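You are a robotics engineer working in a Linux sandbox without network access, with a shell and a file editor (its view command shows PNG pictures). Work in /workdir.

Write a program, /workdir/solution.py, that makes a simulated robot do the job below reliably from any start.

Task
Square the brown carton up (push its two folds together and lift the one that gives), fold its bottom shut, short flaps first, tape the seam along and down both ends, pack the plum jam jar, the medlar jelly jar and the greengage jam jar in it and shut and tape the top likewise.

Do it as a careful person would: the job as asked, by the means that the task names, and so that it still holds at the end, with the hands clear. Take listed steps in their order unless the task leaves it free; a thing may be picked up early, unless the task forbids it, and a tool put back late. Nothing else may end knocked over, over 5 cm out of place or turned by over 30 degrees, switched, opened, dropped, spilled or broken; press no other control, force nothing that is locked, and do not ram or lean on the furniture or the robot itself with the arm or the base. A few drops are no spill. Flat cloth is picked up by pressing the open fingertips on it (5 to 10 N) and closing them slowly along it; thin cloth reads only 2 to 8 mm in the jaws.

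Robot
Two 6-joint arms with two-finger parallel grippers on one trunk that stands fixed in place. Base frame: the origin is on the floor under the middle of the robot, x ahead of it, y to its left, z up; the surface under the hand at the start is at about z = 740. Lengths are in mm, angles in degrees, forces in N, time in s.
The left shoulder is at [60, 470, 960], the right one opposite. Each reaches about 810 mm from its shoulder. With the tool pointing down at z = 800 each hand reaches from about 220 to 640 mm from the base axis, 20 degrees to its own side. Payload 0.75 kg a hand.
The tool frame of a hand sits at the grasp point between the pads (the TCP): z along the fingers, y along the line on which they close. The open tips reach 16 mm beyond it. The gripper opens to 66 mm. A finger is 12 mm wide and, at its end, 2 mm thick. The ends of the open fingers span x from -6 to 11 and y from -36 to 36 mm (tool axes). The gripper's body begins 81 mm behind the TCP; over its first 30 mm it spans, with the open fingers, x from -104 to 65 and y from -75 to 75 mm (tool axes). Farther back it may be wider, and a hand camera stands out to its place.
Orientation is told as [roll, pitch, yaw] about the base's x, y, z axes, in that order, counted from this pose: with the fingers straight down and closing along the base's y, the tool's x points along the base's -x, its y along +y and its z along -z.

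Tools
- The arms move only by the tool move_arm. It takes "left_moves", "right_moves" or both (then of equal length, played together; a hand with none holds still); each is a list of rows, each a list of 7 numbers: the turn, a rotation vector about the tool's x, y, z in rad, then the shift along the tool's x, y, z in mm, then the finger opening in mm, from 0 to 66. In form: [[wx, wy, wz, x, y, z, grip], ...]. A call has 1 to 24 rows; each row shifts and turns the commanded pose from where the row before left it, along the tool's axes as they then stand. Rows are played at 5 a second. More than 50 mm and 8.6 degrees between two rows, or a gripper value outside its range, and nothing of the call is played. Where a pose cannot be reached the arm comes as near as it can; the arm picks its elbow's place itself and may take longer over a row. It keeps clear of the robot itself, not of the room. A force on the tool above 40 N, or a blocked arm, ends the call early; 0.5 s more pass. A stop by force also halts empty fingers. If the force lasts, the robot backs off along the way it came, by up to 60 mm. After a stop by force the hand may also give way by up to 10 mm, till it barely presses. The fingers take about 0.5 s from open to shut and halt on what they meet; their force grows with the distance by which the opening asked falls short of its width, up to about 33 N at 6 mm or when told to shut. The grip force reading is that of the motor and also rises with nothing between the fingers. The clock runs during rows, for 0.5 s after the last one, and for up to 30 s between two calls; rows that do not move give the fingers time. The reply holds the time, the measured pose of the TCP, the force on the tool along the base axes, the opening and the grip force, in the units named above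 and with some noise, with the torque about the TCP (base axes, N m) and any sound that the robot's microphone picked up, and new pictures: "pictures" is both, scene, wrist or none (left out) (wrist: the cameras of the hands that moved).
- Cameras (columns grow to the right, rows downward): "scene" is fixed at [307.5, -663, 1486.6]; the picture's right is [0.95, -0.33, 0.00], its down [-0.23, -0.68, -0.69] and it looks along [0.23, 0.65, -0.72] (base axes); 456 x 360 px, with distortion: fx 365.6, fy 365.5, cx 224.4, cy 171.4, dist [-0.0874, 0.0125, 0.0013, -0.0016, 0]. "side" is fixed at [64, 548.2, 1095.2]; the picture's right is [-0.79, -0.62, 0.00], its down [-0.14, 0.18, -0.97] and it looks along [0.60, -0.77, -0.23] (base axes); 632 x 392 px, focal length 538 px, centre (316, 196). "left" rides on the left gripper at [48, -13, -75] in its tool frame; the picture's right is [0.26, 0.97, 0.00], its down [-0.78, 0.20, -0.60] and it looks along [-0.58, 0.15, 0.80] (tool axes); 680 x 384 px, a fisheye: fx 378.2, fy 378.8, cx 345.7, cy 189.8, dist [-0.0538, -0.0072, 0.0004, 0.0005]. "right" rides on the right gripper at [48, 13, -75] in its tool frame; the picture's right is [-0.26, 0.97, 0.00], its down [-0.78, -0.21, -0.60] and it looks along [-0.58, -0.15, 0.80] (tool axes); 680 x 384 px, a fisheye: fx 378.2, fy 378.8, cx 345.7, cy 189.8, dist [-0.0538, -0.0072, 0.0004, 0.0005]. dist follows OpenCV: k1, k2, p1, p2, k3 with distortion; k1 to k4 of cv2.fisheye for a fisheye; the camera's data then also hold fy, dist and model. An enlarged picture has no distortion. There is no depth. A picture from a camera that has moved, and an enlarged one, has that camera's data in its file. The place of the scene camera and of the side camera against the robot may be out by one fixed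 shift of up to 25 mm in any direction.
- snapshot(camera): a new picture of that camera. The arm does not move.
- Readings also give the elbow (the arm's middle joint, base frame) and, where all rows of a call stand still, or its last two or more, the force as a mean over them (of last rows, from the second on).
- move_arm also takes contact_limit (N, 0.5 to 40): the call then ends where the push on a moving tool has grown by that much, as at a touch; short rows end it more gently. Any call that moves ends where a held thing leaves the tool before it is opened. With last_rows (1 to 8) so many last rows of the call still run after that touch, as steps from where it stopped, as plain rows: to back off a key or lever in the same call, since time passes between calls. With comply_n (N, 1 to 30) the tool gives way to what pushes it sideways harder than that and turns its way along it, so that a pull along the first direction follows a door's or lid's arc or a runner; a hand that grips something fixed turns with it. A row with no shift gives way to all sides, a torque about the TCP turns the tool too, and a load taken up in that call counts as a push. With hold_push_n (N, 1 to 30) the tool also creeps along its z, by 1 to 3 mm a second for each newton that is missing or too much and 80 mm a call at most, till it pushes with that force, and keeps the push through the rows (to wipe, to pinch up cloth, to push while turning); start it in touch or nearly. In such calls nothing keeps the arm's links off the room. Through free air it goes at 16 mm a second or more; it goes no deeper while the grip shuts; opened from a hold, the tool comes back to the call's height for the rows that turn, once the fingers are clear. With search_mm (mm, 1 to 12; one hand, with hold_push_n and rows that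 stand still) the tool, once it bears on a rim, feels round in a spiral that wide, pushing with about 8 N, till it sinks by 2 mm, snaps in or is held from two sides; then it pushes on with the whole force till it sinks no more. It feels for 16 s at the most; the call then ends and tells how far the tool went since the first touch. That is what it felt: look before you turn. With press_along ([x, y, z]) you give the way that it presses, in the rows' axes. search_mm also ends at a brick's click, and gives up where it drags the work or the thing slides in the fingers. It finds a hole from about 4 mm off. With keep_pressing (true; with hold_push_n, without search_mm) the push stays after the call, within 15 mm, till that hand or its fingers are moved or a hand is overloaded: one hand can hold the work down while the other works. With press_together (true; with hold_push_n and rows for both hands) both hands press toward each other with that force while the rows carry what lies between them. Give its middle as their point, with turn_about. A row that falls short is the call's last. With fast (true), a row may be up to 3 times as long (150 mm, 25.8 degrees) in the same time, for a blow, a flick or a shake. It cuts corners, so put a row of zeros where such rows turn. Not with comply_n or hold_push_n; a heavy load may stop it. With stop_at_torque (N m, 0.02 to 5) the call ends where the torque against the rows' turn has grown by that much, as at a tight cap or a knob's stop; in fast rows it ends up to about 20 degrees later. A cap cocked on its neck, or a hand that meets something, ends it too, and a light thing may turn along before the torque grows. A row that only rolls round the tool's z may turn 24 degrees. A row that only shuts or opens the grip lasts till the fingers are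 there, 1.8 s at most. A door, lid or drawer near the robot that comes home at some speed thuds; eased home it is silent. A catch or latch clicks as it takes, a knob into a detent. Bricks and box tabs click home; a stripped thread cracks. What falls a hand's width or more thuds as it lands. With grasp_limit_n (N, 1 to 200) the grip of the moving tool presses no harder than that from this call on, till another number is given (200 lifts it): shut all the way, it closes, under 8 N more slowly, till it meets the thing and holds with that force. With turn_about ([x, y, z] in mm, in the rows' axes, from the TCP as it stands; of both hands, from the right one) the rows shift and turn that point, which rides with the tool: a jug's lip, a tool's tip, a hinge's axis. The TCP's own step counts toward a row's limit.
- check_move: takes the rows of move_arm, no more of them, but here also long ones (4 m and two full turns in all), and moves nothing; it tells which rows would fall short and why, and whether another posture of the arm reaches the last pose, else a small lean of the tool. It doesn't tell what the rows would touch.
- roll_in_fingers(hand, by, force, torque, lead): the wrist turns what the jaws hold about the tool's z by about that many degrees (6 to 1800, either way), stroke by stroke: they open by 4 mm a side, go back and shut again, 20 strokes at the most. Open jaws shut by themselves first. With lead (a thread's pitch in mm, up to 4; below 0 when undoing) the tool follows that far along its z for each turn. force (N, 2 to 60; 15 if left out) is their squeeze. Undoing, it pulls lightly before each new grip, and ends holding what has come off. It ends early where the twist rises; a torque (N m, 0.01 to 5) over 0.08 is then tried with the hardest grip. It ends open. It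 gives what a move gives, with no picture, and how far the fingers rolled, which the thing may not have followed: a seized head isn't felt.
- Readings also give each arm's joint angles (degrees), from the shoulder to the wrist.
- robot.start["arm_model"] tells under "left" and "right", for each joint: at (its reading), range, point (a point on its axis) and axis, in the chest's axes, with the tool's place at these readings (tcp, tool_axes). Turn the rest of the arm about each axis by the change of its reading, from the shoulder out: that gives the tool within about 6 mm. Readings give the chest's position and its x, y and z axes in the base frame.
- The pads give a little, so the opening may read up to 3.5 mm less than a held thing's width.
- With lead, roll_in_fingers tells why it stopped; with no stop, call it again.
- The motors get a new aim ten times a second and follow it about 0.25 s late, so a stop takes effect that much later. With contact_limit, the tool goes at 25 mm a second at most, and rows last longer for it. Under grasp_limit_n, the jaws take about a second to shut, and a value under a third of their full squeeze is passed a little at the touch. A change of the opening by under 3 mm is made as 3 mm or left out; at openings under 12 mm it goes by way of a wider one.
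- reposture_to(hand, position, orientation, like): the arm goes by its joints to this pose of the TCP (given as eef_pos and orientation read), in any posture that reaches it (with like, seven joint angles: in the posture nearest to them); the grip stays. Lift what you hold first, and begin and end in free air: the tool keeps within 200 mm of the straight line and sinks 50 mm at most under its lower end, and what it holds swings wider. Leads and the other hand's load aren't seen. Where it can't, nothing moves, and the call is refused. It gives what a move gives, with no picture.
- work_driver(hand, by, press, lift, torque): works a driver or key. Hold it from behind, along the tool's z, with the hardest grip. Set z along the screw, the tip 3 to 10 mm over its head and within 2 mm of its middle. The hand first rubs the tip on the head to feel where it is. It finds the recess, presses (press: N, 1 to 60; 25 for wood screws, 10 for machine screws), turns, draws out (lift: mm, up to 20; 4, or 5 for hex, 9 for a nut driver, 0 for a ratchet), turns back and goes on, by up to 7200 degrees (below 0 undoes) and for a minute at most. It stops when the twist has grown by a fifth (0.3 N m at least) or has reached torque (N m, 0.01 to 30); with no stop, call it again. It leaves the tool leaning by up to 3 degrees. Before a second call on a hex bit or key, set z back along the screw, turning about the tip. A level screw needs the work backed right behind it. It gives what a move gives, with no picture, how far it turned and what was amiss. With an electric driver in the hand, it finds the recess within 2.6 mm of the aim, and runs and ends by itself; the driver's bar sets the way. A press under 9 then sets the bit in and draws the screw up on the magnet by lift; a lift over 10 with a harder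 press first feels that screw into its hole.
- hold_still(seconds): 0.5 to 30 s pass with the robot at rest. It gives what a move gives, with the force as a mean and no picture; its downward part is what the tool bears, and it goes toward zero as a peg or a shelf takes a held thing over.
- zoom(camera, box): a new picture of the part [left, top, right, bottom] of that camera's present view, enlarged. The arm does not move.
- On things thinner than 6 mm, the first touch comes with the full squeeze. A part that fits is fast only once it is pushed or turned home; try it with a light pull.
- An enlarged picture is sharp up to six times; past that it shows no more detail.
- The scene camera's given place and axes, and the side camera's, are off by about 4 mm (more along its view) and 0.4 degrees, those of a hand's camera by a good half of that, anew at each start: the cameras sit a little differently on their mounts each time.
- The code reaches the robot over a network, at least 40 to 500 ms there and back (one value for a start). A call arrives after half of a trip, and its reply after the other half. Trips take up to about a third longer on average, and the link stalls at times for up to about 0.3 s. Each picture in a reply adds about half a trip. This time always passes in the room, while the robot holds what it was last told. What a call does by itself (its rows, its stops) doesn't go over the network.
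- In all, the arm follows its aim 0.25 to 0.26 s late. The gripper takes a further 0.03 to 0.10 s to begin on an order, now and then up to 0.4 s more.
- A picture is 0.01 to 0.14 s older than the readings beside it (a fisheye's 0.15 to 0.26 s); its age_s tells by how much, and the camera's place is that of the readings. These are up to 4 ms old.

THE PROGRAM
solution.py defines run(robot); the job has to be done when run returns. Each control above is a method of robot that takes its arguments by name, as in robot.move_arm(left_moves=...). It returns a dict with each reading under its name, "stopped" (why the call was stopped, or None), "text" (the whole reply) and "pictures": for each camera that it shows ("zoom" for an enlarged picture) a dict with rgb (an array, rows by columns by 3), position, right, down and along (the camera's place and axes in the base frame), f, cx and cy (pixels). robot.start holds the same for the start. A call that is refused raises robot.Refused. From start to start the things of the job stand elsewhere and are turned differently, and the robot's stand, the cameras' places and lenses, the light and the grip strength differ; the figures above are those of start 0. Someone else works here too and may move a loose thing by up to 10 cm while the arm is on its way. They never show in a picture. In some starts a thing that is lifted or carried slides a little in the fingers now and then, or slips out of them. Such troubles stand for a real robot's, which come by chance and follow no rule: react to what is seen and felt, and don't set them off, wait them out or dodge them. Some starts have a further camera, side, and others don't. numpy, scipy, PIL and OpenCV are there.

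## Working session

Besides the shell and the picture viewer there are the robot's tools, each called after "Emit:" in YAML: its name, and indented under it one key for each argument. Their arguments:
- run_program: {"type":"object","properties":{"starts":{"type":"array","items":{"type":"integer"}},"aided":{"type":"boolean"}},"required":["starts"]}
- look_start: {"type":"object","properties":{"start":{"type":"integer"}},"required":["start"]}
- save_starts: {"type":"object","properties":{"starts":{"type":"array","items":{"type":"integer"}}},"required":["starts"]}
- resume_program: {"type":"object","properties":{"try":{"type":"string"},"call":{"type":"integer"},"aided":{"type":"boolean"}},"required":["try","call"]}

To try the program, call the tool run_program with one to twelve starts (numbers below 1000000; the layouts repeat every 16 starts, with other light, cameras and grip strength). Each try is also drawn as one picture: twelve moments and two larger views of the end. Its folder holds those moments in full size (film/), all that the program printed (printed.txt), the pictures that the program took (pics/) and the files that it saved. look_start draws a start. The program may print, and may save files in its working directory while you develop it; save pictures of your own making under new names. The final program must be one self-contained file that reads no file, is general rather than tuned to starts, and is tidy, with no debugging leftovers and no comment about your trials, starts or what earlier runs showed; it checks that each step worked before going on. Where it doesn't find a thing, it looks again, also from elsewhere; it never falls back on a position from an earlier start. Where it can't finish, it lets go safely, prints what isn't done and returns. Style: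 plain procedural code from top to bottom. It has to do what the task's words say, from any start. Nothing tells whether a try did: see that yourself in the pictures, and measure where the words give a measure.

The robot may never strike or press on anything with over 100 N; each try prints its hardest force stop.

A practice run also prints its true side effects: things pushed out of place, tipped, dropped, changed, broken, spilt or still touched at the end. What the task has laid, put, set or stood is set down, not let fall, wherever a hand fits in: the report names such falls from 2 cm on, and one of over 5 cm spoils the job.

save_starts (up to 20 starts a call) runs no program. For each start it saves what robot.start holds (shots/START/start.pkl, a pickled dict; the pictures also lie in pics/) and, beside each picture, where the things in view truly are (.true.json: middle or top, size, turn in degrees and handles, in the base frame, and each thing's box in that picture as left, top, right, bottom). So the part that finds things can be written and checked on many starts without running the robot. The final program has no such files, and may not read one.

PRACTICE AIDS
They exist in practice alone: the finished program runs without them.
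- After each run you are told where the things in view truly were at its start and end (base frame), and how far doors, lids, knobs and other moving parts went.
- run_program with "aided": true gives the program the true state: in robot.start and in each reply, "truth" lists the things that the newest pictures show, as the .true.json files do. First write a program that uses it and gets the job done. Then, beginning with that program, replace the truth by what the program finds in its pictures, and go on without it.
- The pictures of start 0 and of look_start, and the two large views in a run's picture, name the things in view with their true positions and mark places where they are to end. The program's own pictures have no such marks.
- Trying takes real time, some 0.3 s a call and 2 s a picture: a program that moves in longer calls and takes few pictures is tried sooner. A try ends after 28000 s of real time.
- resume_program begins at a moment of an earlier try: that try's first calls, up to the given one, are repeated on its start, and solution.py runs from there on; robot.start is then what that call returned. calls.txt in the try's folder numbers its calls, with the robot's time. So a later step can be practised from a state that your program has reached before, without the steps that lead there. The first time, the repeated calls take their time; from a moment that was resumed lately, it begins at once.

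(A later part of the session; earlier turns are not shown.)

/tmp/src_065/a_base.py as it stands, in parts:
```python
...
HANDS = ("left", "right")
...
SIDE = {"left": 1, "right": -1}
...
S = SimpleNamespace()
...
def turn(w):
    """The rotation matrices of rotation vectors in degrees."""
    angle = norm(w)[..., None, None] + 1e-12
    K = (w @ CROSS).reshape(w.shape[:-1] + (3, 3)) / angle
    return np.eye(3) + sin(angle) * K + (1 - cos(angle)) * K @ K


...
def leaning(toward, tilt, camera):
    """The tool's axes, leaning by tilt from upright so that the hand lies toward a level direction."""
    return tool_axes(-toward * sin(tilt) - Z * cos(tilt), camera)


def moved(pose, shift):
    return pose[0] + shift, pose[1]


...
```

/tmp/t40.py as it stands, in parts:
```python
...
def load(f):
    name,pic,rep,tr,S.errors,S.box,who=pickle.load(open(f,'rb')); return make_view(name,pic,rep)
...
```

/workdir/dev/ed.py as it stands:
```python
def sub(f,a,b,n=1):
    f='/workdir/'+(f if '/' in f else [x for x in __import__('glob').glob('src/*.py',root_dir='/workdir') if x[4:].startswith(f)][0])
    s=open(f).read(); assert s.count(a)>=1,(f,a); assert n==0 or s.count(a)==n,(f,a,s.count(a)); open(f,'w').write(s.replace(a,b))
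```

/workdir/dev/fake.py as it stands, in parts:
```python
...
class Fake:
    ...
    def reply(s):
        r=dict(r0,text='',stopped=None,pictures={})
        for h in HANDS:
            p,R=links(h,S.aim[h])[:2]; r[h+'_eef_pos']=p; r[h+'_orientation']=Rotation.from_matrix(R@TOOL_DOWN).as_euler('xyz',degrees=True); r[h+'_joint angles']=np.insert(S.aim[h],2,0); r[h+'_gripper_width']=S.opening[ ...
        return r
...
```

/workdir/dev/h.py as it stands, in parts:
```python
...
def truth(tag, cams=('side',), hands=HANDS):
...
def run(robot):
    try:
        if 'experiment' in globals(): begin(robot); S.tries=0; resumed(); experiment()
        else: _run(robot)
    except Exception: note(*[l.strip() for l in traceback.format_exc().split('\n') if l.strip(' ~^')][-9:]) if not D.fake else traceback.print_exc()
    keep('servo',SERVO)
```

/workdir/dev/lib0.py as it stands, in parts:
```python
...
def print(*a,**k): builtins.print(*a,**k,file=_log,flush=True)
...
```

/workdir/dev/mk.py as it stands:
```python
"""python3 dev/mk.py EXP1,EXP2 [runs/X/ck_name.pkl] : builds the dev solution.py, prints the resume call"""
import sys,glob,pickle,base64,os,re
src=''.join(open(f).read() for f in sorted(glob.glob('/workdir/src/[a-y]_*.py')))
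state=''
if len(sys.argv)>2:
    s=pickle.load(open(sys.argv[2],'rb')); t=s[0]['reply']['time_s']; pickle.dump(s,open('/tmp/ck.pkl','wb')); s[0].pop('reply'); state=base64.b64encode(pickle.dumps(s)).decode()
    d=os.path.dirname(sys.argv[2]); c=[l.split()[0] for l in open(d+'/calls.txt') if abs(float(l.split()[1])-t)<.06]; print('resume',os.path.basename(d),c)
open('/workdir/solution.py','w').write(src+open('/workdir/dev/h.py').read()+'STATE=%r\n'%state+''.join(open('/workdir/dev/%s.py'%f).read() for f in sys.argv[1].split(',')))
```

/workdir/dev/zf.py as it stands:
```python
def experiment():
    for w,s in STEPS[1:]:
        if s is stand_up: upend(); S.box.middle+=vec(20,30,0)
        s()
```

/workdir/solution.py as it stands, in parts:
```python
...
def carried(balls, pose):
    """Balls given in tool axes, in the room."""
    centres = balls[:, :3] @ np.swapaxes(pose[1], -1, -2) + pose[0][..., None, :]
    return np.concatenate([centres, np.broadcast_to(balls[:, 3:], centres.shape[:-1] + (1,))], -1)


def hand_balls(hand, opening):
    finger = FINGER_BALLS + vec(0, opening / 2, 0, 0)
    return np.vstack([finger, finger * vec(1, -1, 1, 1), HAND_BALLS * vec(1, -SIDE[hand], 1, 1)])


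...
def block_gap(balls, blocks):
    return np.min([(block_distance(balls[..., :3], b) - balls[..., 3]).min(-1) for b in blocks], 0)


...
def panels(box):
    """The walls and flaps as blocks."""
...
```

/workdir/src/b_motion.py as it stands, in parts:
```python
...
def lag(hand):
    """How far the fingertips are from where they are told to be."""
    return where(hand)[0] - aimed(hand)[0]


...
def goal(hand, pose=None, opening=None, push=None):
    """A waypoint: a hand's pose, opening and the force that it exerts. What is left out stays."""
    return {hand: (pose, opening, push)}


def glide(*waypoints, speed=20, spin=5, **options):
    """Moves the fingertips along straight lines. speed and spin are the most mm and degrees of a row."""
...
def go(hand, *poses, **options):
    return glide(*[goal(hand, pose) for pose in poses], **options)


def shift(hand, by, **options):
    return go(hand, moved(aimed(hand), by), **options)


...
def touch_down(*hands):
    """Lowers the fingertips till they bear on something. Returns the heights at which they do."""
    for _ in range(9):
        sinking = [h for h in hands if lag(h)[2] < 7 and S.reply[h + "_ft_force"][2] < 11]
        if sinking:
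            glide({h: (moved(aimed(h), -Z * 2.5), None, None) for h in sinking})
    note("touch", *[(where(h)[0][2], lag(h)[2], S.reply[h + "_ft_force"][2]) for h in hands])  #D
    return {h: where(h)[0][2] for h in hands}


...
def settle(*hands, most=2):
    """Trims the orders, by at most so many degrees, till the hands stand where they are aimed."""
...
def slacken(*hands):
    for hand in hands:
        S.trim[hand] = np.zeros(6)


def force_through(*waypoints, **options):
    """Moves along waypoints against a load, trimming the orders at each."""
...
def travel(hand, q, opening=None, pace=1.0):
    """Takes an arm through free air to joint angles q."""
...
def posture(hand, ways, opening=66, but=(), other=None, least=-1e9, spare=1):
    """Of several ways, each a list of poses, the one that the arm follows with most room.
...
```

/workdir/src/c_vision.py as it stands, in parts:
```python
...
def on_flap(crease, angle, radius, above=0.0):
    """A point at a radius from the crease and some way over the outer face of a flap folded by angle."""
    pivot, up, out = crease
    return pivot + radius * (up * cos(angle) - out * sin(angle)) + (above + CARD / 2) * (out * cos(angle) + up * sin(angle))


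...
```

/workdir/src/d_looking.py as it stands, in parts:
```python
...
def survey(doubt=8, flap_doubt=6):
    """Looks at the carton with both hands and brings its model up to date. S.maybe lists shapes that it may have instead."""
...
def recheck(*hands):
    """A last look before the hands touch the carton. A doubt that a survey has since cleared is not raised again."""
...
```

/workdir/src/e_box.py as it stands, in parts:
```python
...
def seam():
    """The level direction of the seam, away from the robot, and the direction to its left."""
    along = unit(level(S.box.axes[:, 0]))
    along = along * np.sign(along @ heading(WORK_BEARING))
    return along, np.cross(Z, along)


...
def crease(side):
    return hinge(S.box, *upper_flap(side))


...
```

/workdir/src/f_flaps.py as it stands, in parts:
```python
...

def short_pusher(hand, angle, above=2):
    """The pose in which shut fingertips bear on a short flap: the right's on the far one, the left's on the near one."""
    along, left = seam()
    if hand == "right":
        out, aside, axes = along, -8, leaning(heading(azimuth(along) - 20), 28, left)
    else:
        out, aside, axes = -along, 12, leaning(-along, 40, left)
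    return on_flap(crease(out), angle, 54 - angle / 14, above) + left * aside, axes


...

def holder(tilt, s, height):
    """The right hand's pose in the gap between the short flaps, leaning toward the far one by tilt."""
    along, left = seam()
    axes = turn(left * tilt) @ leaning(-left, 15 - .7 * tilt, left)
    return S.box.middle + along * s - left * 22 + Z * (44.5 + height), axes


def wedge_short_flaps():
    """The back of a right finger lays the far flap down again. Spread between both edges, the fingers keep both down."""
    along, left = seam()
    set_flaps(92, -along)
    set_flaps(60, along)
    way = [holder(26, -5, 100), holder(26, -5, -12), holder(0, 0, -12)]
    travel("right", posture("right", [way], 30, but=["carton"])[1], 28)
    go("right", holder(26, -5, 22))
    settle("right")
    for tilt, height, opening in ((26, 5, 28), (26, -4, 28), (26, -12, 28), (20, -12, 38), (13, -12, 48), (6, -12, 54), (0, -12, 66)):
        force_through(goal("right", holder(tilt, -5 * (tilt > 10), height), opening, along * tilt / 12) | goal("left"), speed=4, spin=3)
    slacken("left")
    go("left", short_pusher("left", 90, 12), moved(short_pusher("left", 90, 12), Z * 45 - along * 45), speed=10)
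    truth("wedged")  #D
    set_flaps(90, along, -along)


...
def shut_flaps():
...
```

```bash
cd /workdir; for s in 0 6 13 3 12; do echo == $s; grep -E "^(opening|left out|overbent|upended|  is|short held|wedged|left long|right long|CK)" runs/066_start$s/log.txt | cut -c1-170 | grep -A12 "left out" | head -14; done; echo == 065_2;  grep -E "^(opening|left out|overbent|upended|  is|short held|wedged|left long|right long|CK|held|carried)" runs/065_start2/log.txt | cut -c1-190
```

```text
== 0
left out C (398 35 794) yaw -89 up (57 1 0) sq 134  L (-3 -0 0) (3 -1 -4) 0 R (-9 1 -11) (-1 -1 2) 50
overbent C (409 69 793) yaw -90 up (57 0 -0) sq 135  L (-3 -0 1) (2 -1 -3) 0 R (3 4 14) (-2 -4 12) 50
  is C (403 3 814) yaw -88 up (57 2 -0) sq 92 
CK 4 t 468.7
upended C (375 -92 860) yaw -19.4 up (-0 0 -57) sq 84  L (-1 0 1) (1 -1 1) 2 R (-4 -1 5) (1 1 -0) 66
  is C (376 -83 859) yaw -25 up (0 0 -57) sq 81 
  is C (369 -102 859) yaw -25 up (0 0 -57) sq 81 
CK 5 t 540.4
short held C (366 -103 859) yaw 15.7 up (-0 0 -57) sq 27  L (3 -3 13) (-0 -0 21) 0 R (-1 2 3) (-5 -3 -0) 0
wedged C (385 -131 860) yaw 15.9 up (-0 1 -57) sq 63  L (2 -1 6) (2 -8 -1) 0 R (12 -3 5) (7 4 13) 66
left long C (394 -153 858) yaw 11.8 up (-0 1 -57) sq 62 lb:-3 fb:12 bb:-5 lt:-4 ft:15 bt:-3 L (1 1 -0) (-1 12 6) 66 R (14 -12 2) (1 -6 11) 66
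right long C (370 -170 860) yaw -13.6 up (1 -0 -57) sq 81 lb:4 ft:-3 bt:7 L (0 0 -1) (5 -4 -1) 66 R (3 3 9) (-2 -2 26) 0
  is C (368 -177 859) yaw -10.6 up (-0 0 -57) sq 79 
== 6
left out C (357 40 795) yaw -90 up (57 0 0) sq 132  L (-1 0 0) (2 -1 -4) 0 R (-4 -3 -12) (-3 -3 1) 50
overbent C (365 77 793) yaw -91 up (57 -1 0) sq 135  L (-1 1 1) (2 0 -4) 0 R (4 4 8) (-2 -4 10) 50
  is C (365 31 814) yaw -90 up (57 -0 -0) sq 91 
CK 4 t 413.5
upended C (345 -95 860) yaw -23 up (-0 0 -57) sq 89  L (-0 1 -1) (-2 2 1) 2 R (-1 0 3) (1 0 0) 66
  is C (350 -98 859) yaw -23 up (0 0 -57) sq 84 
CK 5 t 453.9
short held C (346 -102 859) yaw 13.3 up (0 -0 -57) sq 27 rb:4 L (4 -1 11) (-0 -0 20) 0 R (1 -1 -6) (0 -0 2) 0
wedged C (366 -139 859) yaw 0.25 up (-0 0 -57) sq 64  L (-1 1 -4) (1 -7 -1) 0 R (1 -1 -1) (4 3 -1) 66
left long C (363 -150 859) yaw -3.4 up (-0 -0 -57) sq 67  L (-1 0 -1) (-5 6 1) 66 R (0 -1 1) (1 2 -2) 66
right long C (359 -153 859) yaw -4.9 up (0 0 -57) sq 83 bt:4 fb:23 L (1 1 -2) (3 -2 -2) 66 R (2 2 9) (-2 -5 28) 0
  is C (355 -162 859) yaw -0.59 up (0 0 -57) sq 80 ft:3 fb:18
  is C (355 -162 859) yaw -0.59 up (0 0 -57) sq 80 ft:3 fb:18
== 13
left out C (404 37 793) yaw -88 up (57 2 -0) sq 135  L (-3 -0 0) (0 -0 -4) 0 R (-7 3 -12) (-1 -3 3) 50
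overbent C (412 71 793) yaw -89 up (57 1 0) sq 135  L (-4 -0 1) (1 -1 -3) 0 R (6 5 13) (-4 -6 12) 50
  is C (413 -0 814) yaw -88 up (57 2 -0) sq 92 
CK 4 t 740.1
upended C (375 -89 859) yaw -18.1 up (0 0 -57) sq 84 ft:5 L (-1 -1 4) (-0 -0 15) 2 R (-3 2 3) (0 1 -1) 66
  is C (380 -83 859) yaw -22 up (-0 0 -57) sq 82 
  is C (376 -101 859) yaw -25 up (-0 0 -57) sq 82 
CK 5 t 820.9
short held C (376 -101 859) yaw 18.5 up (0 -0 -57) sq 30  L (3 -2 14) (1 -5 24) 0 R (1 1 -0) (-6 -3 0) 0
wedged C (394 -129 859) yaw 19.1 up (0 -0 -57) sq 65  L (-2 -1 6) (1 -7 0) 0 R (12 -2 6) (8 5 14) 66
left long C (406 -152 858) yaw 13.2 up (-0 1 -57) sq 64 bb:-4 fb:12 lb:-3 lt:-3 ft:13 L (-2 -1 -3) (-7 15 -0) 65 R (17 -13 4) (2 -5 14) 66
right long C (362 -171 859) yaw -16.1 up (-0 0 -57) sq 69  L (1 1 -2) (5 -5 -2) 66 R (2 3 10) (-1 0 32) 0
  is C (362 -169 859) yaw -16.1 up (0 -0 -57) sq 69 
== 3
left out C (406 35 793) yaw -89 up (57 1 -0) sq 135  L (-3 1 -1) (1 -1 -3) 0 R (-9 3 -13) (-1 -0 3) 50
overbent C (411 65 793) yaw -91 up (57 -1 -0) sq 135  L (-3 1 0) (2 -0 -3) 0 R (5 2 12) (-5 -7 10) 50
  is C (410 -4 814) yaw -89 up (57 1 -0) sq 92 
CK 4 t 535.5
upended C (369 -99 859) yaw -22 up (0 -0 -57) sq 86  L (-1 -0 -0) (2 -2 3) 2 R (1 1 3) (1 1 -0) 66
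  is C (371 -89 859) yaw -28 up (-0 -0 -57) sq 83 
CK 5 t 577.7
short held C (368 -91 859) yaw 11.4 up (0 -0 -57) sq 28  L (4 -2 12) (-0 2 24) 0 R (-0 -1 -4) (-0 -1 -2) 0
wedged C (368 -122 860) yaw 5.4 up (-0 1 -57) sq 64  L (2 -0 5) (2 -7 -1) 0 R (15 -5 5) (8 3 14) 66
left long C (378 -135 859) yaw 5.1 up (-0 0 -57) sq 54 fb:4 bb:-3 ft:9 L (3 2 -1) (-3 10 1) 66 R (14 -7 4) (4 -3 14) 66
right long C (360 -152 860) yaw -10.8 up (1 -0 -57) sq 67 lb:3 bt:3 L (-0 0 -1) (5 -4 -0) 66 R (3 2 10) (-2 -3 27) 0
  is C (357 -154 859) yaw -7 up (-0 -0 -57) sq 66 
  is C (357 -154 859) yaw -7 up (-0 -0 -57) sq 66 
== 12
left out C (403 35 794) yaw -90 up (57 0 -0) sq 134  L (2 1 0) (2 0 -3) 0 R (-8 0 -11) (-2 -2 4) 50
overbent C (411 68 793) yaw -91 up (57 -1 -0) sq 135  L (1 1 2) (2 -0 -3) 0 R (6 3 13) (-3 -4 10) 50
  is C (408 -3 814) yaw -90 up (57 -0 -0) sq 92 
CK 4 t 495.7
upended C (370 -95 860) yaw -22 up (0 -0 -57) sq 87  L (-1 -0 3) (-0 -1 11) 2 R (-1 3 4) (2 1 0) 66
  is C (374 -97 859) yaw -22 up (-0 -0 -57) sq 84 
CK 5 t 544.3
short held C (369 -100 859) yaw 15.3 up (0 -0 -57) sq 27  L (4 -3 13) (1 -4 22) 0 R (-1 0 -1) (-5 -3 -1) 0
wedged C (369 -154 859) yaw 6.4 up (0 0 -57) sq 81 fb:17 ft:4 L (1 -1 5) (1 -7 -1) 0 R (0 -3 -6) (2 2 -1) 66
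left long C (369 -156 859) yaw 4.9 up (0 0 -57) sq 81 fb:17 ft:4 L (1 -0 0) (-5 6 0) 66 R (-0 -3 -3) (2 1 -0) 66
right long C (374 -157 859) yaw 4.8 up (-0 0 -57) sq 83 fb:19 ft:5 L (-1 0 -2) (6 -6 -2) 66 R (1 3 11) (-2 -2 33) 0
  is C (370 -168 859) yaw 4.4 up (-0 0 -57) sq 82 fb:18 ft:6
  is C (370 -168 859) yaw 4.4 up (-0 0 -57) sq 82 fb:18 ft:6
== 065_2
  is C (444 -134 746) yaw -78 up (56 12 0) sq 2 
  is C (402 -56 746) yaw -76 up (56 14 0) sq 2 
  is C (401 -55 746) yaw -89 up (57 1 0) sq 2 
CK flat t 364.8
opening C (400 -61 746) yaw -88 up (57 2 0) sq 2  L (-29 -35 8) (-2 2 2) 0 R (-0 37 -1) (0 0 -3) 50
opening C (400 -61 746) yaw -88 up (57 2 0) sq 2  L (-15 -25 8) (1 -0 1) 0 R (5 25 -7) (0 -0 -4) 50
opening C (400 -60 746) yaw -88 up (57 2 0) sq 2  L (-6 -14 5) (-1 -2 6) 0 R (2 14 -5) (-4 -3 0) 50
opening C (400 -60 746) yaw -88 up (57 2 0) sq 2  L (-7 -14 5) (-1 -2 5) 0 R (-1 12 -10) (-4 -4 1) 50
left out C (400 -60 746) yaw -88 up (57 2 0) sq 2  L (-2 1 -0) (1 -0 -3) 0 R (-5 -1 -10) (-2 -3 0) 50
overbent C (400 -60 746) yaw -88 up (57 2 0) sq 2  L (-1 1 0) (1 -0 -3) 0 R (-3 -1 -12) (-1 -1 -1) 50
  is C (400 -60 746) yaw -88 up (57 2 0) sq 2 
  is C (400 -60 746) yaw -88 up (57 2 0) sq 2 
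opening C (401 -57 763) yaw -88 up (57 2 -0) sq 15.8  L (-0 -1 1) (-2 23 1) 0 R (-1 2 1) (5 -19 0) 50
opening C (401 -44 790) yaw -89 up (57 1 -0) sq 41  L (1 -2 1) (0 14 0) 0 R (2 0 2) (-1 -14 6) 50
opening C (400 -2 813) yaw -89 up (57 1 0) sq 80  L (2 -0 -1) (1 4 -1) 0 R (4 1 11) (-1 -7 18) 50
opening C (402 25 813) yaw -90 up (57 -0 -0) sq 104  L (11 11 -2) (-3 14 1) 0 R (7 -11 14) (-5 -13 27) 50
left out C (394 30 794) yaw -89 up (57 1 0) sq 134  L (2 -1 -1) (4 -1 -3) 0 R (-3 -1 -9) (-3 -3 2) 50
overbent C (403 62 793) yaw -89 up (57 1 -0) sq 135  L (1 -1 -1) (4 -0 -2) 0 R (6 3 12) (-5 -8 10) 50
  is C (404 18 814) yaw -89 up (57 1 -0) sq 91 
CK square t 518.8
upended C (367 -101 860) yaw -25 up (-0 0 -57) sq 90  L (-0 0 0) (-1 1 2) 2 R (-3 -0 4) (1 0 0) 66
  is C (371 -104 859) yaw -25 up (-0 0 -57) sq 86 
CK stands t 578.1
short held C (371 -98 859) yaw -26 up (-0 0 -57) sq 87 lb:106 rb:105 L (2 1 -2) (5 -8 2) 0 R (-7 7 -1) (-2 -0 3) 0
wedged C (374 -104 863) yaw -21 up (-1 2 -57) sq 92 lb:103 rb:90 L (3 -0 -9) (3 -7 0) 0 R (3 -2 -1) (4 3 1) 51
left long C (370 -109 860) yaw -19.9 up (-0 -1 -57) sq 92 lb:101 bb:90 rb:90 L (-4 -2 -2) (11 -2 7) 66 R (-1 -7 -3) (-2 -3 -2) 50
right long C (368 -104 858) yaw -22 up (-0 -1 -57) sq 90 lb:90 fb:90 bb:88 rb:90 bt:13 L (0 0 -3) (10 -5 5) 66 R (0 1 1) (-0 -2 9) 0
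  is C (364 -107 859) yaw -20 up (0 0 -57) sq 90 lb:87 fb:48 bb:52 rb:87
CK shut1 t 684.6
held C (362 -109 859) yaw -21 up (-0 0 -57) sq 90 lb:90 fb:90 ft:4 bb:90 rb:90 L (-3 -1 1) (-6 10 17) 25 R (2 1 7) (1 1 -4) 22
  is C (364 -106 859) yaw -20 up (-0 0 -57) sq 90 lb:90 fb:90 bb:90 rb:90
CK taped1 t 887.3
carried C (365 53 793) yaw -180 up (-2 -0 57) sq 89 lb:90 fb:90 bb:90 rb:90 L (1 3 1) (-1 13 5) 66 R (-2 4 2) (-6 -14 5) 66
  is C (365 51 790) yaw -180 up (-0 -0 57) sq 89 lb:90 fb:90 bb:90 rb:90
CK upright t 966.4
carried C (368 -99 790) yaw 155 up (-0 0 57) sq 89 lb:90 fb:90 bb:90 rb:90 L (1 2 3) (-2 17 4) 66 R (-0 2 2) (-8 -12 9) 66
  is C (369 -99 790) yaw 155 up (0 0 57) sq 89 lb:90 fb:90 bb:90 rb:90
CK packed t 1165.4
short held C (369 -95 790) yaw 154 up (0 -0 57) sq 89 lb:90 fb:90 lt:104 bb:90 rb:90 rt:104 L (6 4 -2) (1 0 0) 0 R (-3 4 -0) (-5 -1 1) 0
wedged C (372 -99 790) yaw 153 up (-0 -0 57) sq 89 lb:90 fb:90 lt:84 bb:90 rb:90 rt:92 L (-1 1 -6) (2 -7 -3) 0 R (1 -0 3) (2 1 3) 46
left long C (365 -103 790) yaw 154 up (0 0 57) sq 89 lb:90 fb:90 lt:89 bb:90 rb:90 bt:88 rt:97 L (-4 -3 1) (5 6 14) 66 R (-6 -5 -3) (-2 -2 -8) 46
right long C (363 -100 790) yaw 154 up (0 -0 57) sq 89 lb:90 fb:90 lt:90 ft:90 bb:90 rb:90 bt:87 rt:90 L (-1 -1 -0) (-5 1 2) 66 R (0 2 2) (5 2 7) 0
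  is C (363 -100 790) yaw 154 up (-0 0 57) sq 89 lb:90 fb:90 lt:88 ft:48 bb:90 rb:90 bt:52 rt:88
CK shut2 t 1267.9
held C (364 -101 790) yaw 154 up (-0 -0 57) sq 89 lb:90 fb:90 lt:90 ft:90 bb:90 rb:90 bt:90 rt:90 L (0 0 0) (-8 16 25) 24 R (-0 1 1) (-2 0 -2) 22
  is C (365 -102 790) yaw 154 up (-0 -0 57) sq 89 lb:90 fb:90 lt:90 ft:90 bb:90 rb:90 bt:90 rt:90
CK taped2 t 1462.8
```

```bash
cd /workdir; cat dev/ed.py; cat dev/dry.py | head -60; cat dev/yt.py; echo; sed -n 1,60p runs/066_start9/log.txt | cut -c1-200
```

```text
def sub(f,a,b,n=1):
    f='/workdir/'+(f if '/' in f else [x for x in __import__('glob').glob('src/*.py',root_dir='/workdir') if x[4:].startswith(f)][0])
    s=open(f).read(); assert s.count(a)>=1,(f,a); assert n==0 or s.count(a)==n,(f,a,s.count(a)); open(f,'w').write(s.replace(a,b))
"""python3 dev/dry.py RUNDIR : dry run of dev/zf.py after find_things on the saved views of a 063 run"""
import sys,os,pickle,subprocess
subprocess.run('python3 dev/mk.py yt,zf',shell=True,cwd='/workdir')
src=open('/workdir/dev/fake.py').read(); d=sys.argv[1]
raw=pickle.load(open('/workdir/runs/%s/raw.pkl'%d,'rb')); pickle.dump((0,raw[0][2]) and ({},raw[0][2]),open('/tmp/ck0.pkl','wb')); sys.argv[1]='/tmp/ck0.pkl'
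exec(src[:src.index("run(Fake())")])
_ex=experiment
def overview(b): return [make_view(*x[:3]) for x in raw[:4]]
def calibration_views(t,c): return [make_view(*x[:3]) for x in raw[4:]]
def survey(*a,**k): pass
def locate_jar(h,n): return 0
def recheck(*h): pass
def look_for_packed_jars(): pass
def fit_gun(v,p,y): return S.gun,1
def locate_gun(): S.gun_home=S.gun_home or S.gun
def take_hold(h,t): S.held[h]=t
def width(h): return 50
def touch_down(*hs): return {h:aimed(h)[0][2]-2 for h in hs}
def tape_shows(h,p,b,e): [face(h,p.mean(0),x,e,250) for x in b]; return True
def experiment():
    global sight_flat_carton
    find_things(); sight_flat_carton=lambda n:0; _ex()
run(Fake()); print(open('log.txt').read())
OFF=vec(5,-1.5,0)
def roller_truth():
    if D.fake or (aimed('right')[0]-S.box.middle)@seam()[0]>-235 or S.push['right']@seam()[0]<1: return
    D.T={}; shot('side','t')
    if 'red tape gun' not in D.T: shot('scene','t')
    t=D.T.get('red tape gun'); b=true_box(D.T)
    if not t or not b: return
    c,h=np.array(t['centre']),np.array(t['handles'][0]); p,R=where('right'); O0,G0=held_gun(S.seat,twist_of(R,S.push['right'])); O0=p+R@O0; G0=R@G0
    def f(x):
        G=turn(x)@G0; return np.r_[(G@vec(93.4,17,0)-(c-h)),np.degrees(np.arccos(G[2,2]))-t['tilt'],x*.02]
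    G=turn(least_squares(f,np.zeros(3)).x)@G0; r=c-G@vec(-138.5,50.5,-1)
    a=unit(level(b.axes[:,0])); a=a*np.sign(a@heading(-20)); B=np.array([a,Z,np.cross(a,Z)]); u,v,w=(B@G).T
    note('   TRUE roller',np.round(B@(r-b.middle-Z*49.75)),'e',np.degrees(np.arctan2(-u[1],u[0])),'axis',np.degrees(w[:2]),'model err',np.round(B@(O0-S.box.middle-r+b.middle)),'box',np.round(B@(b.middle-S.box.middle)),wrap(azimuth(a)-azimuth(seam()[0])))
def fake_hooks():
    global see_gun
    see_gun=lambda:1

calibrated (405 -249 -90) 6 (1.3 0.36 -0.69 -2.9 -2.2 -1.5) (0.21 0.05 0.13 -0.73 -0.1 0.53)
plum jam jar:((338 18 0) 0 0.84) medlar jelly jar:((402 150 0) 0 0.57) greengage jam jar:((606 -50 0) 0 0.66) ((488 -580 0) 8 0.67) ((705 -250 0) 0 0.96)
CK 1 t 118.6
medlar jelly jar (407 155 0) 0.67 1
hold jar 47 (0.92 -0.63 0.57)
STOP stopped in row 7 (left hand): the held thing left the tool; the commanded pose is now the measured one
TROUBLE park_jars the jar has slipped out of the fingers t 137.3
survey 0.99 C (405 -250 745) yaw -90 up (57 -0 -0) sq 1.9 
  is C (405 -250 746) yaw -90 up (57 0 -0) sq 2 
medlar jelly jar (488 392 0) 0.17 0.07
medlar jelly jar (466 200 0) 0.87 1
medlar jelly jar (464 201 0) 0.75 1
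hold jar 47 (0.07 0.29 0.51)
plum jam jar (338 20 0) 0.72 0.89
hold jar 47 (-2.2 1.7 -1.6)
greengage jam jar (608 -52 0) 0.68 0.87
hold jar 46 (-0.36 1.1 -3.6)
greengage jam jar (450 65 0) 0.83 0.98
hold jar 47 (1.6 -2.3 1.7)
STOP stopped in row 7 (left hand): the held thing left the tool; the commanded pose is now the measured one
TROUBLE park_jars the jar has slipped out of the fingers t 273.2
survey 0.99 C (405 -250 744) yaw -90 up (57 -0 -0) sq 1.6 
  is C (405 -250 746) yaw -90 up (57 0 -0) sq 2 
greengage jam jar (585 187 0) 0.34 0.24
greengage jam jar (549 166 0) 0.36 0.53
greengage jam jar (548 165 0) 0.27 0.48
greengage jam jar (547 165 0) 0.3 0.56
TROUBLE park_jars the greengage jam jar is not to be seen t 317.2
REACH left:((32 45 18.6 19.1 117 87) -4.3)
REACH left:((33 45 18.6 19.1 117 88) -4.8)
survey 0.99 C (405 -250 744) yaw -90 up (57 -0 -0) sq 1.8 
  is C (405 -250 746) yaw -90 up (57 0 -0) sq 2 
greengage jam jar (572 179 0) 0.34 0.49
greengage jam jar (549 166 0) 0.33 0.5
greengage jam jar (550 166 0) 0.23 0.41
greengage jam jar (548 165 0) 0.3 0.54
TROUBLE park_jars the greengage jam jar is not to be seen t 359.8
REACH left:((32 45 18.6 19.1 117 87) -4.3)
REACH left:((33 45 18.6 19.1 117 88) -4.8)
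survey 0.99 C (405 -250 745) yaw -90 up (57 -0 -0) sq 2.1 
  is C (405 -250 746) yaw -90 up (57 0 -0) sq 2 
greengage jam jar (586 187 0) 0.35 0.25
greengage jam jar (548 165 0) 0.29 0.53
greengage jam jar (545 164 0) 0.25 0.42
greengage jam jar (546 164 0) 0.29 0.51
TROUBLE park_jars the greengage jam jar is not to be seen t 402.1
REACH left:((32 45 18.6 19.1 117 87) -4.3)
REACH left:((33 45 18.6 19.1 117 88) -4.8)
```

```bash
cd /workdir; cat runs/066_start9/printed.txt | cut -c1-400 | head -30; awk '$2>125 && $2<140' runs/066_start9/calls.txt | cut -c1-220; awk '$2>262 && $2<275' runs/066_start9/calls.txt | cut -c1-220; echo; sed -n 1,30p runs/066_start3/log.txt | cut -c1-160; echo; sed -n 1,44p runs/066_start13/log.txt | cut -c1-130
```

```text
Trouble: the jar has slipped out of the fingers.
Trouble: the jar has slipped out of the fingers.
Trouble: the greengage jam jar is not to be seen.
Trouble: the greengage jam jar is not to be seen.
Trouble: the greengage jam jar is not to be seen.
Not done: move the jars aside, lay the carton ready, square it up, stand it bottom up, fold its bottom shut, tape its bottom, pack the jars, fold its top shut, tape its top.
64 126.7 s move_arm
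65 127.8 s move_arm
66 128.8 s move_arm
67 129.8 s move_arm
68 131.1 s move_arm
69 132.1 s move_arm
70 133.3 s move_arm
71 134.8 s move_arm
72 137.3 s move_arm
73 138.1 s move_arm
74 139.3 s move_arm
158 262.6 s move_arm
159 263.6 s move_arm
160 264.9 s move_arm
161 265.9 s move_arm
162 266.9 s move_arm
163 268.0 s move_arm
164 269.2 s move_arm
165 270.6 s move_arm
166 273.2 s move_arm
167 274.1 s move_arm

calibrated (457 -246 -89) 6 (-0.53 -0.15 0.47 0.2 0.78 -3) (1.1 -0.17 0.05 -1.6 -1.7 -1.5)
plum jam jar:((598 114 0) 0 0.51) medlar jelly jar:((394 18 0) 0 0.74) greengage jam jar:((526 58 0) 0 0.79) ((544 -572 0) 8 0.55) ((755 -245 0) 2 0.95)
CK 1 t 123.0
medlar jelly jar (396 24 0) 0.68 1
hold jar 47 (-0.75 1.3 -2.4)
greengage jam jar (528 64 0) 0.77 0.82
hold jar 0 (-0.1 -1.3 1.4)
TROUBLE park_jars the fingers have missed the jar t 161.2
survey 0.98 C (457 -247 746) yaw -89 up (57 1 -0) sq 2 
  is C (455 -250 746) yaw -90 up (57 0 -0) sq 2 
greengage jam jar (610 130 0) 0.3 0.98
greengage jam jar (516 -17.6 0) 0.83 0.99
greengage jam jar (514 -16.4 0) 0.76 0.97
hold jar 46 (0.74 -0.08 0.94)
plum jam jar (608 130 0) 0.74 0.95
hold jar 46 (1.9 -0.13 1.3)
CK 2 t 249.7
survey 0.98 C (457 -246 745) yaw -89 up (57 1 -0) sq 1.9 
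  is C (455 -250 746) yaw -90 up (57 0 -0) sq 2 
touch (753 8.9 11.5)
dragged C (400 -67 747) yaw -86 up (57 4 -0) sq 2  L (-3 2 -0) (1 -1 1) 66 R (0 -1 1) (-1 -7 10) 30
survey 0.72 C (398 -64 745) yaw -85 up (57 5 -0) sq 1.9 
survey 0.74 C (398 -64 745) yaw -85 up (57 5 -0) sq 2.3 
  is C (399 -67 746) yaw -86 up (57 4 -0) sq 2 
touch (753 6.4 13.5) (753 3.3 18.7)
dragged C (408 -56 746) yaw -91 up (57 -1 -0) sq 2  L (4 4 -4) (-2 -1 6) 30 R (-3 3 2) (-1 -2 4) 30
survey 0.99 C (405 -53 745) yaw -89 up (57 1 -1) sq 1.7 
  is C (405 -56 746) yaw -90 up (57 0 0) sq 2 
calibrated (408 -53 -89) 7 (-0.73 -0.37 0.66 0.11 0.72 -3.3) (1 -0.12 -0.12 -1.8 -1.6 -1.5)
CK 3 t 461.8

calibrated (424 -225 -7.1) 6 (0.9 0.45 -0.3 -1.7 -0.5 1.9) (0.45 -0.26 0.49 -2.9 1.8 0.18)
plum jam jar:((402 -18 0) 0 0.89) medlar jelly jar:((430 78 0) 0 0.68) greengage jam jar:((546 30 0) 0 0.73) ((396 -496 0) 352 0.7
CK 1 t 132.3
medlar jelly jar (431 84 0) 0.73 1
hold jar 47 (0.82 -0.58 -0.2)
plum jam jar (400 -14.6 0) 0.68 0.89
hold jar 47 (-1.3 0.31 -1.3)
greengage jam jar (548 37 0) 0.71 0.97
hold jar 47 (0.66 1.9 -4.2)
CK 2 t 219.1
survey 0.99 C (424 -226 746) yaw -7.1 up (7 57 0) sq 2 
  is C (428 -222 746) yaw -6.5 up (6 57 -0) sq 2 
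touch (762 7.2 0.5)
dragged C (428 -222 746) yaw -6.4 up (6 57 0) sq 2  L (0 -1 2) (1 -1 0) 66 R (1 2 -4) (-5 -6 1) 30
survey 1 C (424 -225 745) yaw -7.1 up (7 57 0) sq 1.8 
  is C (428 -222 746) yaw -6.4 up (6 57 0) sq 2 
touch (758 8.5 1.7)
dragged C (442 -125 746) yaw 16.7 up (-16 55 0) sq 2  L (-1 -3 1) (1 -0 1) 66 R (1 1 -4) (-5 -7 3) 30
survey 0.99 C (437 -130 746) yaw 16.8 up (-17 55 0) sq 2 
  is C (440 -127 746) yaw 17.4 up (-17 55 0) sq 2 
touch (762 7.8 1.4)
dragged C (440 -127 746) yaw 17.4 up (-17 55 0) sq 2  L (-1 1 1) (2 -0 -0) 66 R (-1 -0 -7) (4 5 -1) 30
survey 0.99 C (437 -130 745) yaw 16.9 up (-17 55 -0) sq 1.5 
  is C (440 -128 746) yaw 17.5 up (-17 55 0) sq 2 
touch (753 6.5 15.9)
dragged C (408 -56 747) yaw 20 up (-20 54 0) sq 2  L (-1 -2 -0) (1 0 1) 66 R (-2 1 -0) (1 -8 11) 30
survey 0.99 C (405 -58 745) yaw 20 up (-20 54 -0) sq 1.6 
  is C (408 -56 746) yaw 20 up (-20 54 0) sq 2 
touch (752 7.9 6.7) (753 8.8 10.6)
dragged C (411 -56 747) yaw -16.5 up (16 55 0) sq 2  L (3 2 -2) (1 -4 8) 29 R (-2 -1 -1) (-2 -5 8) 30
survey 0.99 C (408 -58 746) yaw -17.3 up (17 55 -0) sq 2.1 
  is C (411 -55 747) yaw -16.5 up (16 55 0) sq 2 
touch (750 5 11.3) (753 8.7 13.9)
dragged C (411 -55 746) yaw -56 up (48 32 0) sq 2  L (3 2 0) (4 -4 10) 29 R (-1 0 -1) (8 3 7) 30
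survey 1 C (406 -59 745) yaw -57 up (48 31 -0) sq 1.9 
  is C (408 -56 746) yaw -56 up (48 32 0) sq 2 
touch (749 4.3 14.4) (760 7.6 1.4)
dragged C (431 -59 746) yaw -76 up (55 14 0) sq 2  L (1 0 -0) (-7 4 14) 30 R (1 3 -4) (-2 -2 1) 30
survey 0.99 C (428 -62 745) yaw -77 up (56 13 0) sq 1.7 
  is C (431 -59 746) yaw -76 up (56 14 0) sq 2 
touch (754 7.5 3.4) (750 5.1 14.6)
dragged C (411 -54 747) yaw -89 up (57 1 -0) sq 2  L (2 1 -0) (4 -0 5) 30 R (-1 -1 0) (1 -7 9) 31
survey 0.99 C (408 -56 745) yaw -89 up (57 1 0) sq 1.8 
  is C (410 -53 746) yaw -89 up (57 1 0) sq 2 
```

```bash
cd /workdir
cat > /tmp/e.py <<'E'
exec(open('/workdir/dev/ed.py').read())
s=open('/workdir/src/f_flaps.py').read()
a=s.index('def short_pusher'); b=s.index('def holder')
s=s[:a]+'''def short_pusher(hand, angle, above=2, height=0):
    """The waypoint at which a fingertip bears on a short flap: the right's on the far one, the left's on the near one.

    The fingers are apart at first, so that the pad grips the card and the walls cannot skew away.
    """
    along, left = seam()
    line = crease(-SIDE[hand] * along)
    out, opening = line[2], np.interp(angle, (63, 84), (30, 0))
    axes = leaning(out, 40, np.cross(out, Z)) if hand == "left" else leaning(turn(Z * -15) @ out, 28, np.cross(Z, out))
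    aside, inward = 8 - 40 * out @ left, -axes[:, 1] * np.sign(axes[:, 1] @ out)
    return goal(hand, (on_flap(line, angle, 54 - angle / 14, above) + left * aside + inward * opening / 2 + Z * height, axes), opening)


def fold_short_flaps(most):
    """Pushes both short flaps over at once, so that the carton stays where it is, and creases them."""
    def both(angle, above=2):
        return short_pusher("left", angle, above) | short_pusher("right", angle, above)

    for hand in HANDS:
        way = [short_pusher(hand, *step)[hand][0] for step in ((0, 14, 50), (0,), (most,))]
        travel(hand, posture(hand, [way], 30, but=["carton"])[1], 30)
    recheck(*HANDS)
    glide(short_pusher("left", 0, 12, 25) | short_pusher("right", 0, 12, 25))
    settle(*HANDS)
    glide(both(0, 10))
    for angle in np.linspace(0, most, 11):
        force_through(both(angle), speed=6)
        truth("short %d" % angle)  #D
    force_through(both(most, 1), both(most, 1), speed=6)
    truth("short held")  #D
    force_through(both(94))
    slacken("right")
    glide(short_pusher("right", 85, 6), short_pusher("right", 85, 6, 70), speed=10)


'''+s[b:]
s=s.replace('''go("left", short_pusher("left", 90, 12), moved(short_pusher("left", 90, 12), Z * 45 - along * 45), speed=10)''','''glide(short_pusher("left", 90, 12), speed=10)
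    shift("left", Z * 45 - along * 45, speed=10)''')
open('/workdir/src/f_flaps.py','w').write(s)
sub('b_','if lag(h)[2] < 7 and S.reply[h + "_ft_force"][2] < 11]','if lag(h)[2] + S.reply[h + "_ft_force"][2] < 16]')
E
python3 /tmp/e.py; grep -h "^touch" runs/066_start*/log.txt | tr '\n' ' '; cat > dev/z4.py <<'E'
def experiment():
    shut_flaps()
E
cat dev/zf.py; cat dev/fake.py | cut -c1-200
```

```text
touch (751 3.9 12.6) touch (752 7.8 9.6) (752 7.4 15.5) touch (737 6.5 12.4) (743 8.5 17.7) touch (753 6.2 11.8) touch (764 7.3 0.8) (751 6.3 11.9) touch (751 6 14.8) (754 7 8.8) touch (740 6.6 15.9) (744 4.7 11.4) touch (762 7.2 0.5) touch (758 8.5 1.7) touch (762 7.8 1.4) touch (753 6.5 15.9) touch (752 7.9 6.7) (753 8.8 10.6) touch (750 5 11.3) (753 8.7 13.9) touch (749 4.3 14.4) (760 7.6 1.4) touch (754 7.5 3.4) (750 5.1 14.6) touch (739 7.6 9.8) (743 6.8 12.3) touch (753 8.9 11.5) touch (753 6.4 13.5) (753 3.3 18.7) touch (739 6 16) (744 4.9 13) touch (753 3 27) touch (737 3.3 12.9) (741 4.2 11.6) def experiment():
    for w,s in STEPS[1:]:
        if s is stand_up: upend(); S.box.middle+=vec(20,30,0)
        s()
"""dry run of the dev solution.py from the checkpoint last built in: kinematics only"""
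import sys,os,pickle
src=open('/workdir/solution.py').read(); os.makedirs('/tmp/fk',exist_ok=True); os.chdir('/tmp/fk')
exec(compile(src,'solution.py','exec')); D.fake=True
r0=pickle.load(open(sys.argv[1] if len(sys.argv)>1 else '/tmp/ck.pkl','rb')); r0=r0[0]['reply'] if 'reply' in r0[0] else r0[1]
class Fake:
    Refused=KeyboardInterrupt
    def __init__(s): s.n=0; s.first=True; s.start=r0
    def reply(s):
        r=dict(r0,text='',stopped=None,pictures={})
        for h in HANDS:
            p,R=links(h,S.aim[h])[:2]; r[h+'_eef_pos']=p; r[h+'_orientation']=Rotation.from_matrix(R@TOOL_DOWN).as_euler('xyz',degrees=True); r[h+'_joint angles']=np.insert(S.aim[h],2,0); r[h+'_grippe
        return r
    def move_arm(s,**k): return s.reply()
    snapshot=zoom=hold_still=move_arm
    def reposture_to(s,hand,like,**k): S.aim[hand]=np.delete(like,2); return s.reply()
_play=play
def play(track,**o):
    w={}
    for st in track:
        q={h:st[h][:2] if h in st else (S.aim[h],S.opening[h]) for h in HANDS}; B={h:arm_balls(h,*q[h]) for h in HANDS}; g={'arms':ball_gap(*B.values())-6}
        for h in st:
            b=B[h][18:40]; g[h[0]+' fixed']=block_gap(b,FIXED)-6
            for n,bl in S.things.items(): g[h[0]+' '+n]=block_gap(b,bl)-2
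        for k,v in g.items(): w[k]=min(w.get(k,0),round(float(v)))
    w={k:v for k,v in w.items() if v<0}
    if w:
        f=sys._getframe(1)
        while f.f_code.co_name in('glide','shift','grip','settle','travel','go','force_through'): f=f.f_back
        note('HIT',w,src.split('\n')[f.f_lineno-1].strip()[:60])
    return _play(track,**o)
def look(name): return None
def fit_carton(views,box,*a,**k): return box,1
if 'fake_hooks' in globals(): fake_hooks()
run(Fake()); print(open('log.txt').read())
```

```bash
cd /workdir; python3 dev/mk.py yt,z4 runs/066_start0/ck_5.pkl; cat > dev/fk.sh <<'E'
cd /workdir; sed 's/^run(Fake())/def survey(*a,**k): pass\nrun(Fake())/' dev/fake.py > /tmp/fake2.py; python3 /tmp/fake2.py 2>&1 | cut -c1-170
E
bash dev/fk.sh | tail -20
```

```text
resume 066_start0 ['329']
recheck fold_short_flaps 1 0
HIT l carton:-1 r carton:-3 force_through(both(angle), speed=6)
HIT l carton:-8 r carton:-6 force_through(both(angle), speed=6)
HIT l carton:-9 r carton:-6 force_through(both(most, 1), both(most, 1), speed=6)
HIT l carton:-9 r carton:-6 force_through(both(most, 1), both(most, 1), speed=6)
HIT r carton:-3 force_through(both(94))
posture right 21 0 (38 29 59 27 105 156)
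HIT r carton:-8 force_through(*[goal("right", pusher(min(angle, 90), 1.5)) |
HIT r carton:-8 force_through(*[goal("right", pusher(min(angle, 90), 1.5)) |
HIT r carton:-8 force_through(*[goal("right", pusher(min(angle, 90), 1.5)) |
```

```bash
cd /workdir; cat > /tmp/t.py <<'E'
import pickle,os
os.makedirs('/tmp/fk',exist_ok=True); src=open('/workdir/solution.py').read(); os.chdir('/tmp/fk'); exec(src)
s=pickle.load(open('/tmp/ck.pkl','rb')); vars(S).update(s[0])
along,left=seam(); P=panels(S.box)[:6]
for h in HANDS:
  for d in (-16,-8,0,6):
    o=[]
    for a in (0,30,60,75,90,105):
        pose,op,_=short_pusher(h,a)[h]; B=carried(hand_balls(h,op),moved(pose,left*d)); o.append(round(block_gap(B,P)))
    print(h,d,o)
E
python3 /tmp/t.py
```

```text
left -16 [49, 38, 31, 25, 26, 25]
left -8 [56, 46, 28, 20, 21, 23]
left 0 [56, 46, 25, 17, 18, 20]
left 6 [51, 41, 24, 16, 17, 19]
right -16 [56, 44, 36, 27, 20, 12]
right -8 [51, 45, 35, 22, 14, 10]
right 0 [43, 37, 29, 18, 8, 5]
right 6 [37, 31, 24, 16, 4, 0]
```

```bash
cd /workdir; sed -i 's/aside, inward = 8 - 40 \* out @ left/aside, inward = 4 - 40 * out @ left/' src/f_flaps.py; python3 dev/mk.py yt,z4 runs/066_start0/ck_5.pkl
```

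```text
resume 066_start0 ['329']
```

Emit:
resume_program:
  try: "066_start0"
  call: 329
  aided: true

```text
start 0: the program ran to its end; ended at 646 s after 90 calls; force stops 0; side effects: none; picture: runs/067_start0/film.png
truly, at the start (base frame, mm): brown carton middle [497.0, -119.0, 742.0], turned -86.0 degrees; plum jam jar middle [435.0, 91.0, 772.0], turned 158.0 degrees; brown carton inside top [455.0, -122.0, 813.0], turned -86.0 degrees; medlar jelly jar middle [532.0, 63.0, 772.0], turned 121.0 degrees; greengage jam jar middle [642.0, 91.0, 772.0], turned 161.0 degrees; brown carton left bottom flap middle [415.0, -94.0, 748.0], turned to 0.0 degrees (shut 90.0, open 0.0); brown carton front bottom flap middle [413.0, -125.0, 742.0], turned to 0.0 degrees (shut 90.0, open 0.0); brown carton back bottom flap middle [423.0, -264.0, 751.0], turned to 0.0 degrees (shut 90.0, open 0.0); brown carton left wall middle [495.0, -89.0, 748.0], turned to 2.0 degrees (shut 90.0, open 0.0); brown carton right bottom flap middle [429.0, -294.0, 744.0], turned to -0.0 degrees (shut 90.0, open 0.0); brown carton back wall middle [507.0, -258.0, 751.0], turned to 178.0 degrees (shut 90.0, open 0.0); brown carton right wall middle [509.0, -288.0, 744.0], turned to 2.0 degrees (shut 90.0, open 0.0); brown carton left top flap middle [574.0, -83.0, 748.0], turned to 0.0 degrees (shut 90.0, open 0.0); brown carton front top flap middle [580.0, -112.0, 742.0], turned to 0.0 degrees (shut 90.0, open 0.0); brown carton back top flap middle [591.0, -252.0, 751.0], turned to 0.0 degrees (shut 90.0, open 0.0)
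truly, at the end (base frame, mm): brown carton middle [317.0, -104.0, 859.0], turned -49.0 degrees; plum jam jar middle [597.0, 398.0, 772.0], turned -157.0 degrees; brown carton inside top [371.0, -57.0, 901.0], turned -49.0 degrees; medlar jelly jar middle [506.0, 397.0, 772.0], turned 151.0 degrees; greengage jam jar middle [550.0, 319.0, 772.0], turned -94.0 degrees; brown carton back bottom flap middle [427.0, -13.0, 943.0], turned to 1.5 degrees (shut 90.0, open 0.0); brown carton left bottom flap middle [327.0, -6.0, 917.0], turned to 67.3 degrees (shut 90.0, open 0.0); brown carton front bottom flap middle [318.0, -103.0, 943.0], turned to 1.4 degrees (shut 90.0, open 0.0); brown carton right bottom flap middle [420.0, -112.0, 923.0], turned to 57.3 degrees (shut 90.0, open 0.0); brown carton left wall middle [306.0, 19.0, 859.0], turned to 88.6 degrees (shut 90.0, open 0.0); brown carton back wall middle [428.0, -12.0, 859.0], turned to 91.4 degrees (shut 90.0, open 0.0); brown carton right wall middle [439.0, -135.0, 859.0], turned to 88.6 degrees (shut 90.0, open 0.0); brown carton left top flap middle [306.0, 19.0, 779.0], turned to -0.0 degrees (shut 90.0, open 0.0); brown carton back top flap middle [427.0, -13.0, 775.0], turned to 1.3 degrees (shut 90.0, open 0.0); brown carton front top flap middle [318.0, -104.0, 775.0], turned to 1.2 degrees (shut 90.0, open 0.0); brown carton right top flap middle [439.0, -135.0, 779.0], turned to -0.0 degrees (shut 90.0, open 0.0)
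truly, parts that move: brown carton left bottom flap turns from 90 (shut) to 0 (open) degrees: 0 at the start, -2.4 to 114.1 on the way, 67.3 at the end; brown carton front bottom flap turns from 90 (shut) to 0 (open) degrees: 0 at the start, -3.4 to 6.1 on the way, 1.4 at the end; brown carton back bottom flap turns from 90 (shut) to 0 (open) degrees: 0 at the start, -3.3 to 12.3 on the way, 1.5 at the end; brown carton left wall turns from 90 (shut) to 0 (open) degrees: 2 at the start, 2 to 135 on the way, 88.6 at the end; brown carton right bottom flap turns from 90 (shut) to 0 (open) degrees: -0 at the start, -0 to 106.3 on the way, 57.3 at the end; brown carton back wall turns from 90 (shut) to 0 (open) degrees: 178 at the start, 45 to 178 on the way, 91.4 at the end; brown carton right wall turns from 90 (shut) to 0 (open) degrees: 2 at the start, 2 to 135 on the way, 88.6 at the end; brown carton left top flap turns from 90 (shut) to 0 (open) degrees: 0 at the start, -0.1 to 0 on the way, -0 at the end
```

```bash
cd /workdir; cut -c1-190 runs/067_start0/log.txt
```

```text
recheck fold_short_flaps 0.84 2.4
short 0 C (369 -102 859) yaw -25 up (0 0 -57) sq 81  L (-0 -0 -1) (-2 6 -1) 30 R (-0 -1 -6) (9 4 1) 30
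short 10 C (369 -103 860) yaw -25 up (0 0 -57) sq 81 lb:5 rb:4 L (-5 -1 -1) (-4 7 -1) 30 R (4 -4 -2) (10 4 -0) 30
short 21 C (368 -104 860) yaw -23 up (0 0 -57) sq 81 lb:14 rb:10 L (-7 -3 2) (-5 8 3) 30 R (7 -6 0) (12 3 -0) 30
short 31 C (366 -103 859) yaw -23 up (-0 0 -57) sq 83 lb:28 rb:16 ft:3 L (-6 -3 0) (-6 8 0) 30 R (8 -6 3) (12 2 2) 31
short 42 C (366 -102 859) yaw -23 up (0 0 -57) sq 83 lb:40 rb:32 L (-4 -3 0) (-7 9 2) 30 R (4 -3 3) (11 1 3) 30
short 52 C (368 -101 859) yaw -23 up (0 0 -57) sq 84 lb:49 fb:-3 bb:-3 rb:46 L (-2 -1 2) (-8 9 2) 30 R (2 -1 2) (10 1 4) 30
short 63 C (369 -101 859) yaw -23 up (0 0 -57) sq 85 lb:58 fb:-3 bb:-3 rb:58 bt:3 L (0 0 2) (-7 8 3) 30 R (1 -1 2) (11 0 5) 30
short 73 C (371 -97 859) yaw -21 up (-0 -0 -57) sq 87 lb:72 rb:73 bt:4 L (9 1 4) (-1 -3 6) 15 R (-8 8 3) (3 -2 6) 14
short 84 C (371 -95 859) yaw -21 up (0 -0 -57) sq 87 lb:82 rb:84 bt:4 L (13 6 1) (2 -3 6) 0 R (-14 13 0) (-2 -0 5) 0
short 94 C (370 -96 859) yaw -21 up (-0 0 -57) sq 87 lb:92 rb:93 bt:3 L (11 5 -0) (2 -1 5) 0 R (-9 9 -1) (-2 0 4) 0
short 105 C (370 -98 859) yaw -21 up (-0 -0 -57) sq 87 lb:102 rb:101 L (2 1 -0) (1 -2 5) 0 R (-5 5 1) (-1 2 3) 0
short held C (370 -98 859) yaw -21 up (-0 0 -57) sq 87 lb:109 rb:106 L (-0 2 -3) (2 3 3) 0 R (-1 1 -1) (-7 -0 2) 0
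posture right 14.3 0 (38 29 59 27 105 156)
wedged C (377 -100 873) yaw -21 up (-1 8 -57) sq 90 lb:111 rb:91 ft:-3 L (1 -1 -6) (2 -7 -1) 0 R (3 -2 1) (4 2 1) 56
STOP stopped in row 2 (left hand): the arm was blocked (hand on something outside); the commanded pose is now the measured one
left long C (377 -111 874) yaw -23 up (-2 9 -57) sq 89 lb:114 fb:3 rb:93 ft:7 L (0 0 0) (4 -2 0) 66 R (0 0 0) (-1 0 6) 58
STOP stopped in row 1 (left hand): the arm was blocked (hand on something outside); the commanded pose is now the measured one
right long C (371 -57 862) yaw -52 up (-2 -1 -57) sq 89 lb:67 fb:4 bb:3 rb:57 L (0 0 0) (2 -1 0) 66 R (0 0 0) (-0 -0 0) 0
survey 0.9 C (371 -58 858) yaw -48 up (0 -0 -57) sq 88 bb:3 lb:67 rb:58
  is C (373 -58 859) yaw -49 up (-0 -0 -57) sq 89 lb:67 rb:57
Traceback (most recent call last): File "solution.py", line 2142, in run if 'experiment' in globals(): begin(robot); S.tries=0; resumed(); experiment() File "solution.py", line 2164, in expe
```

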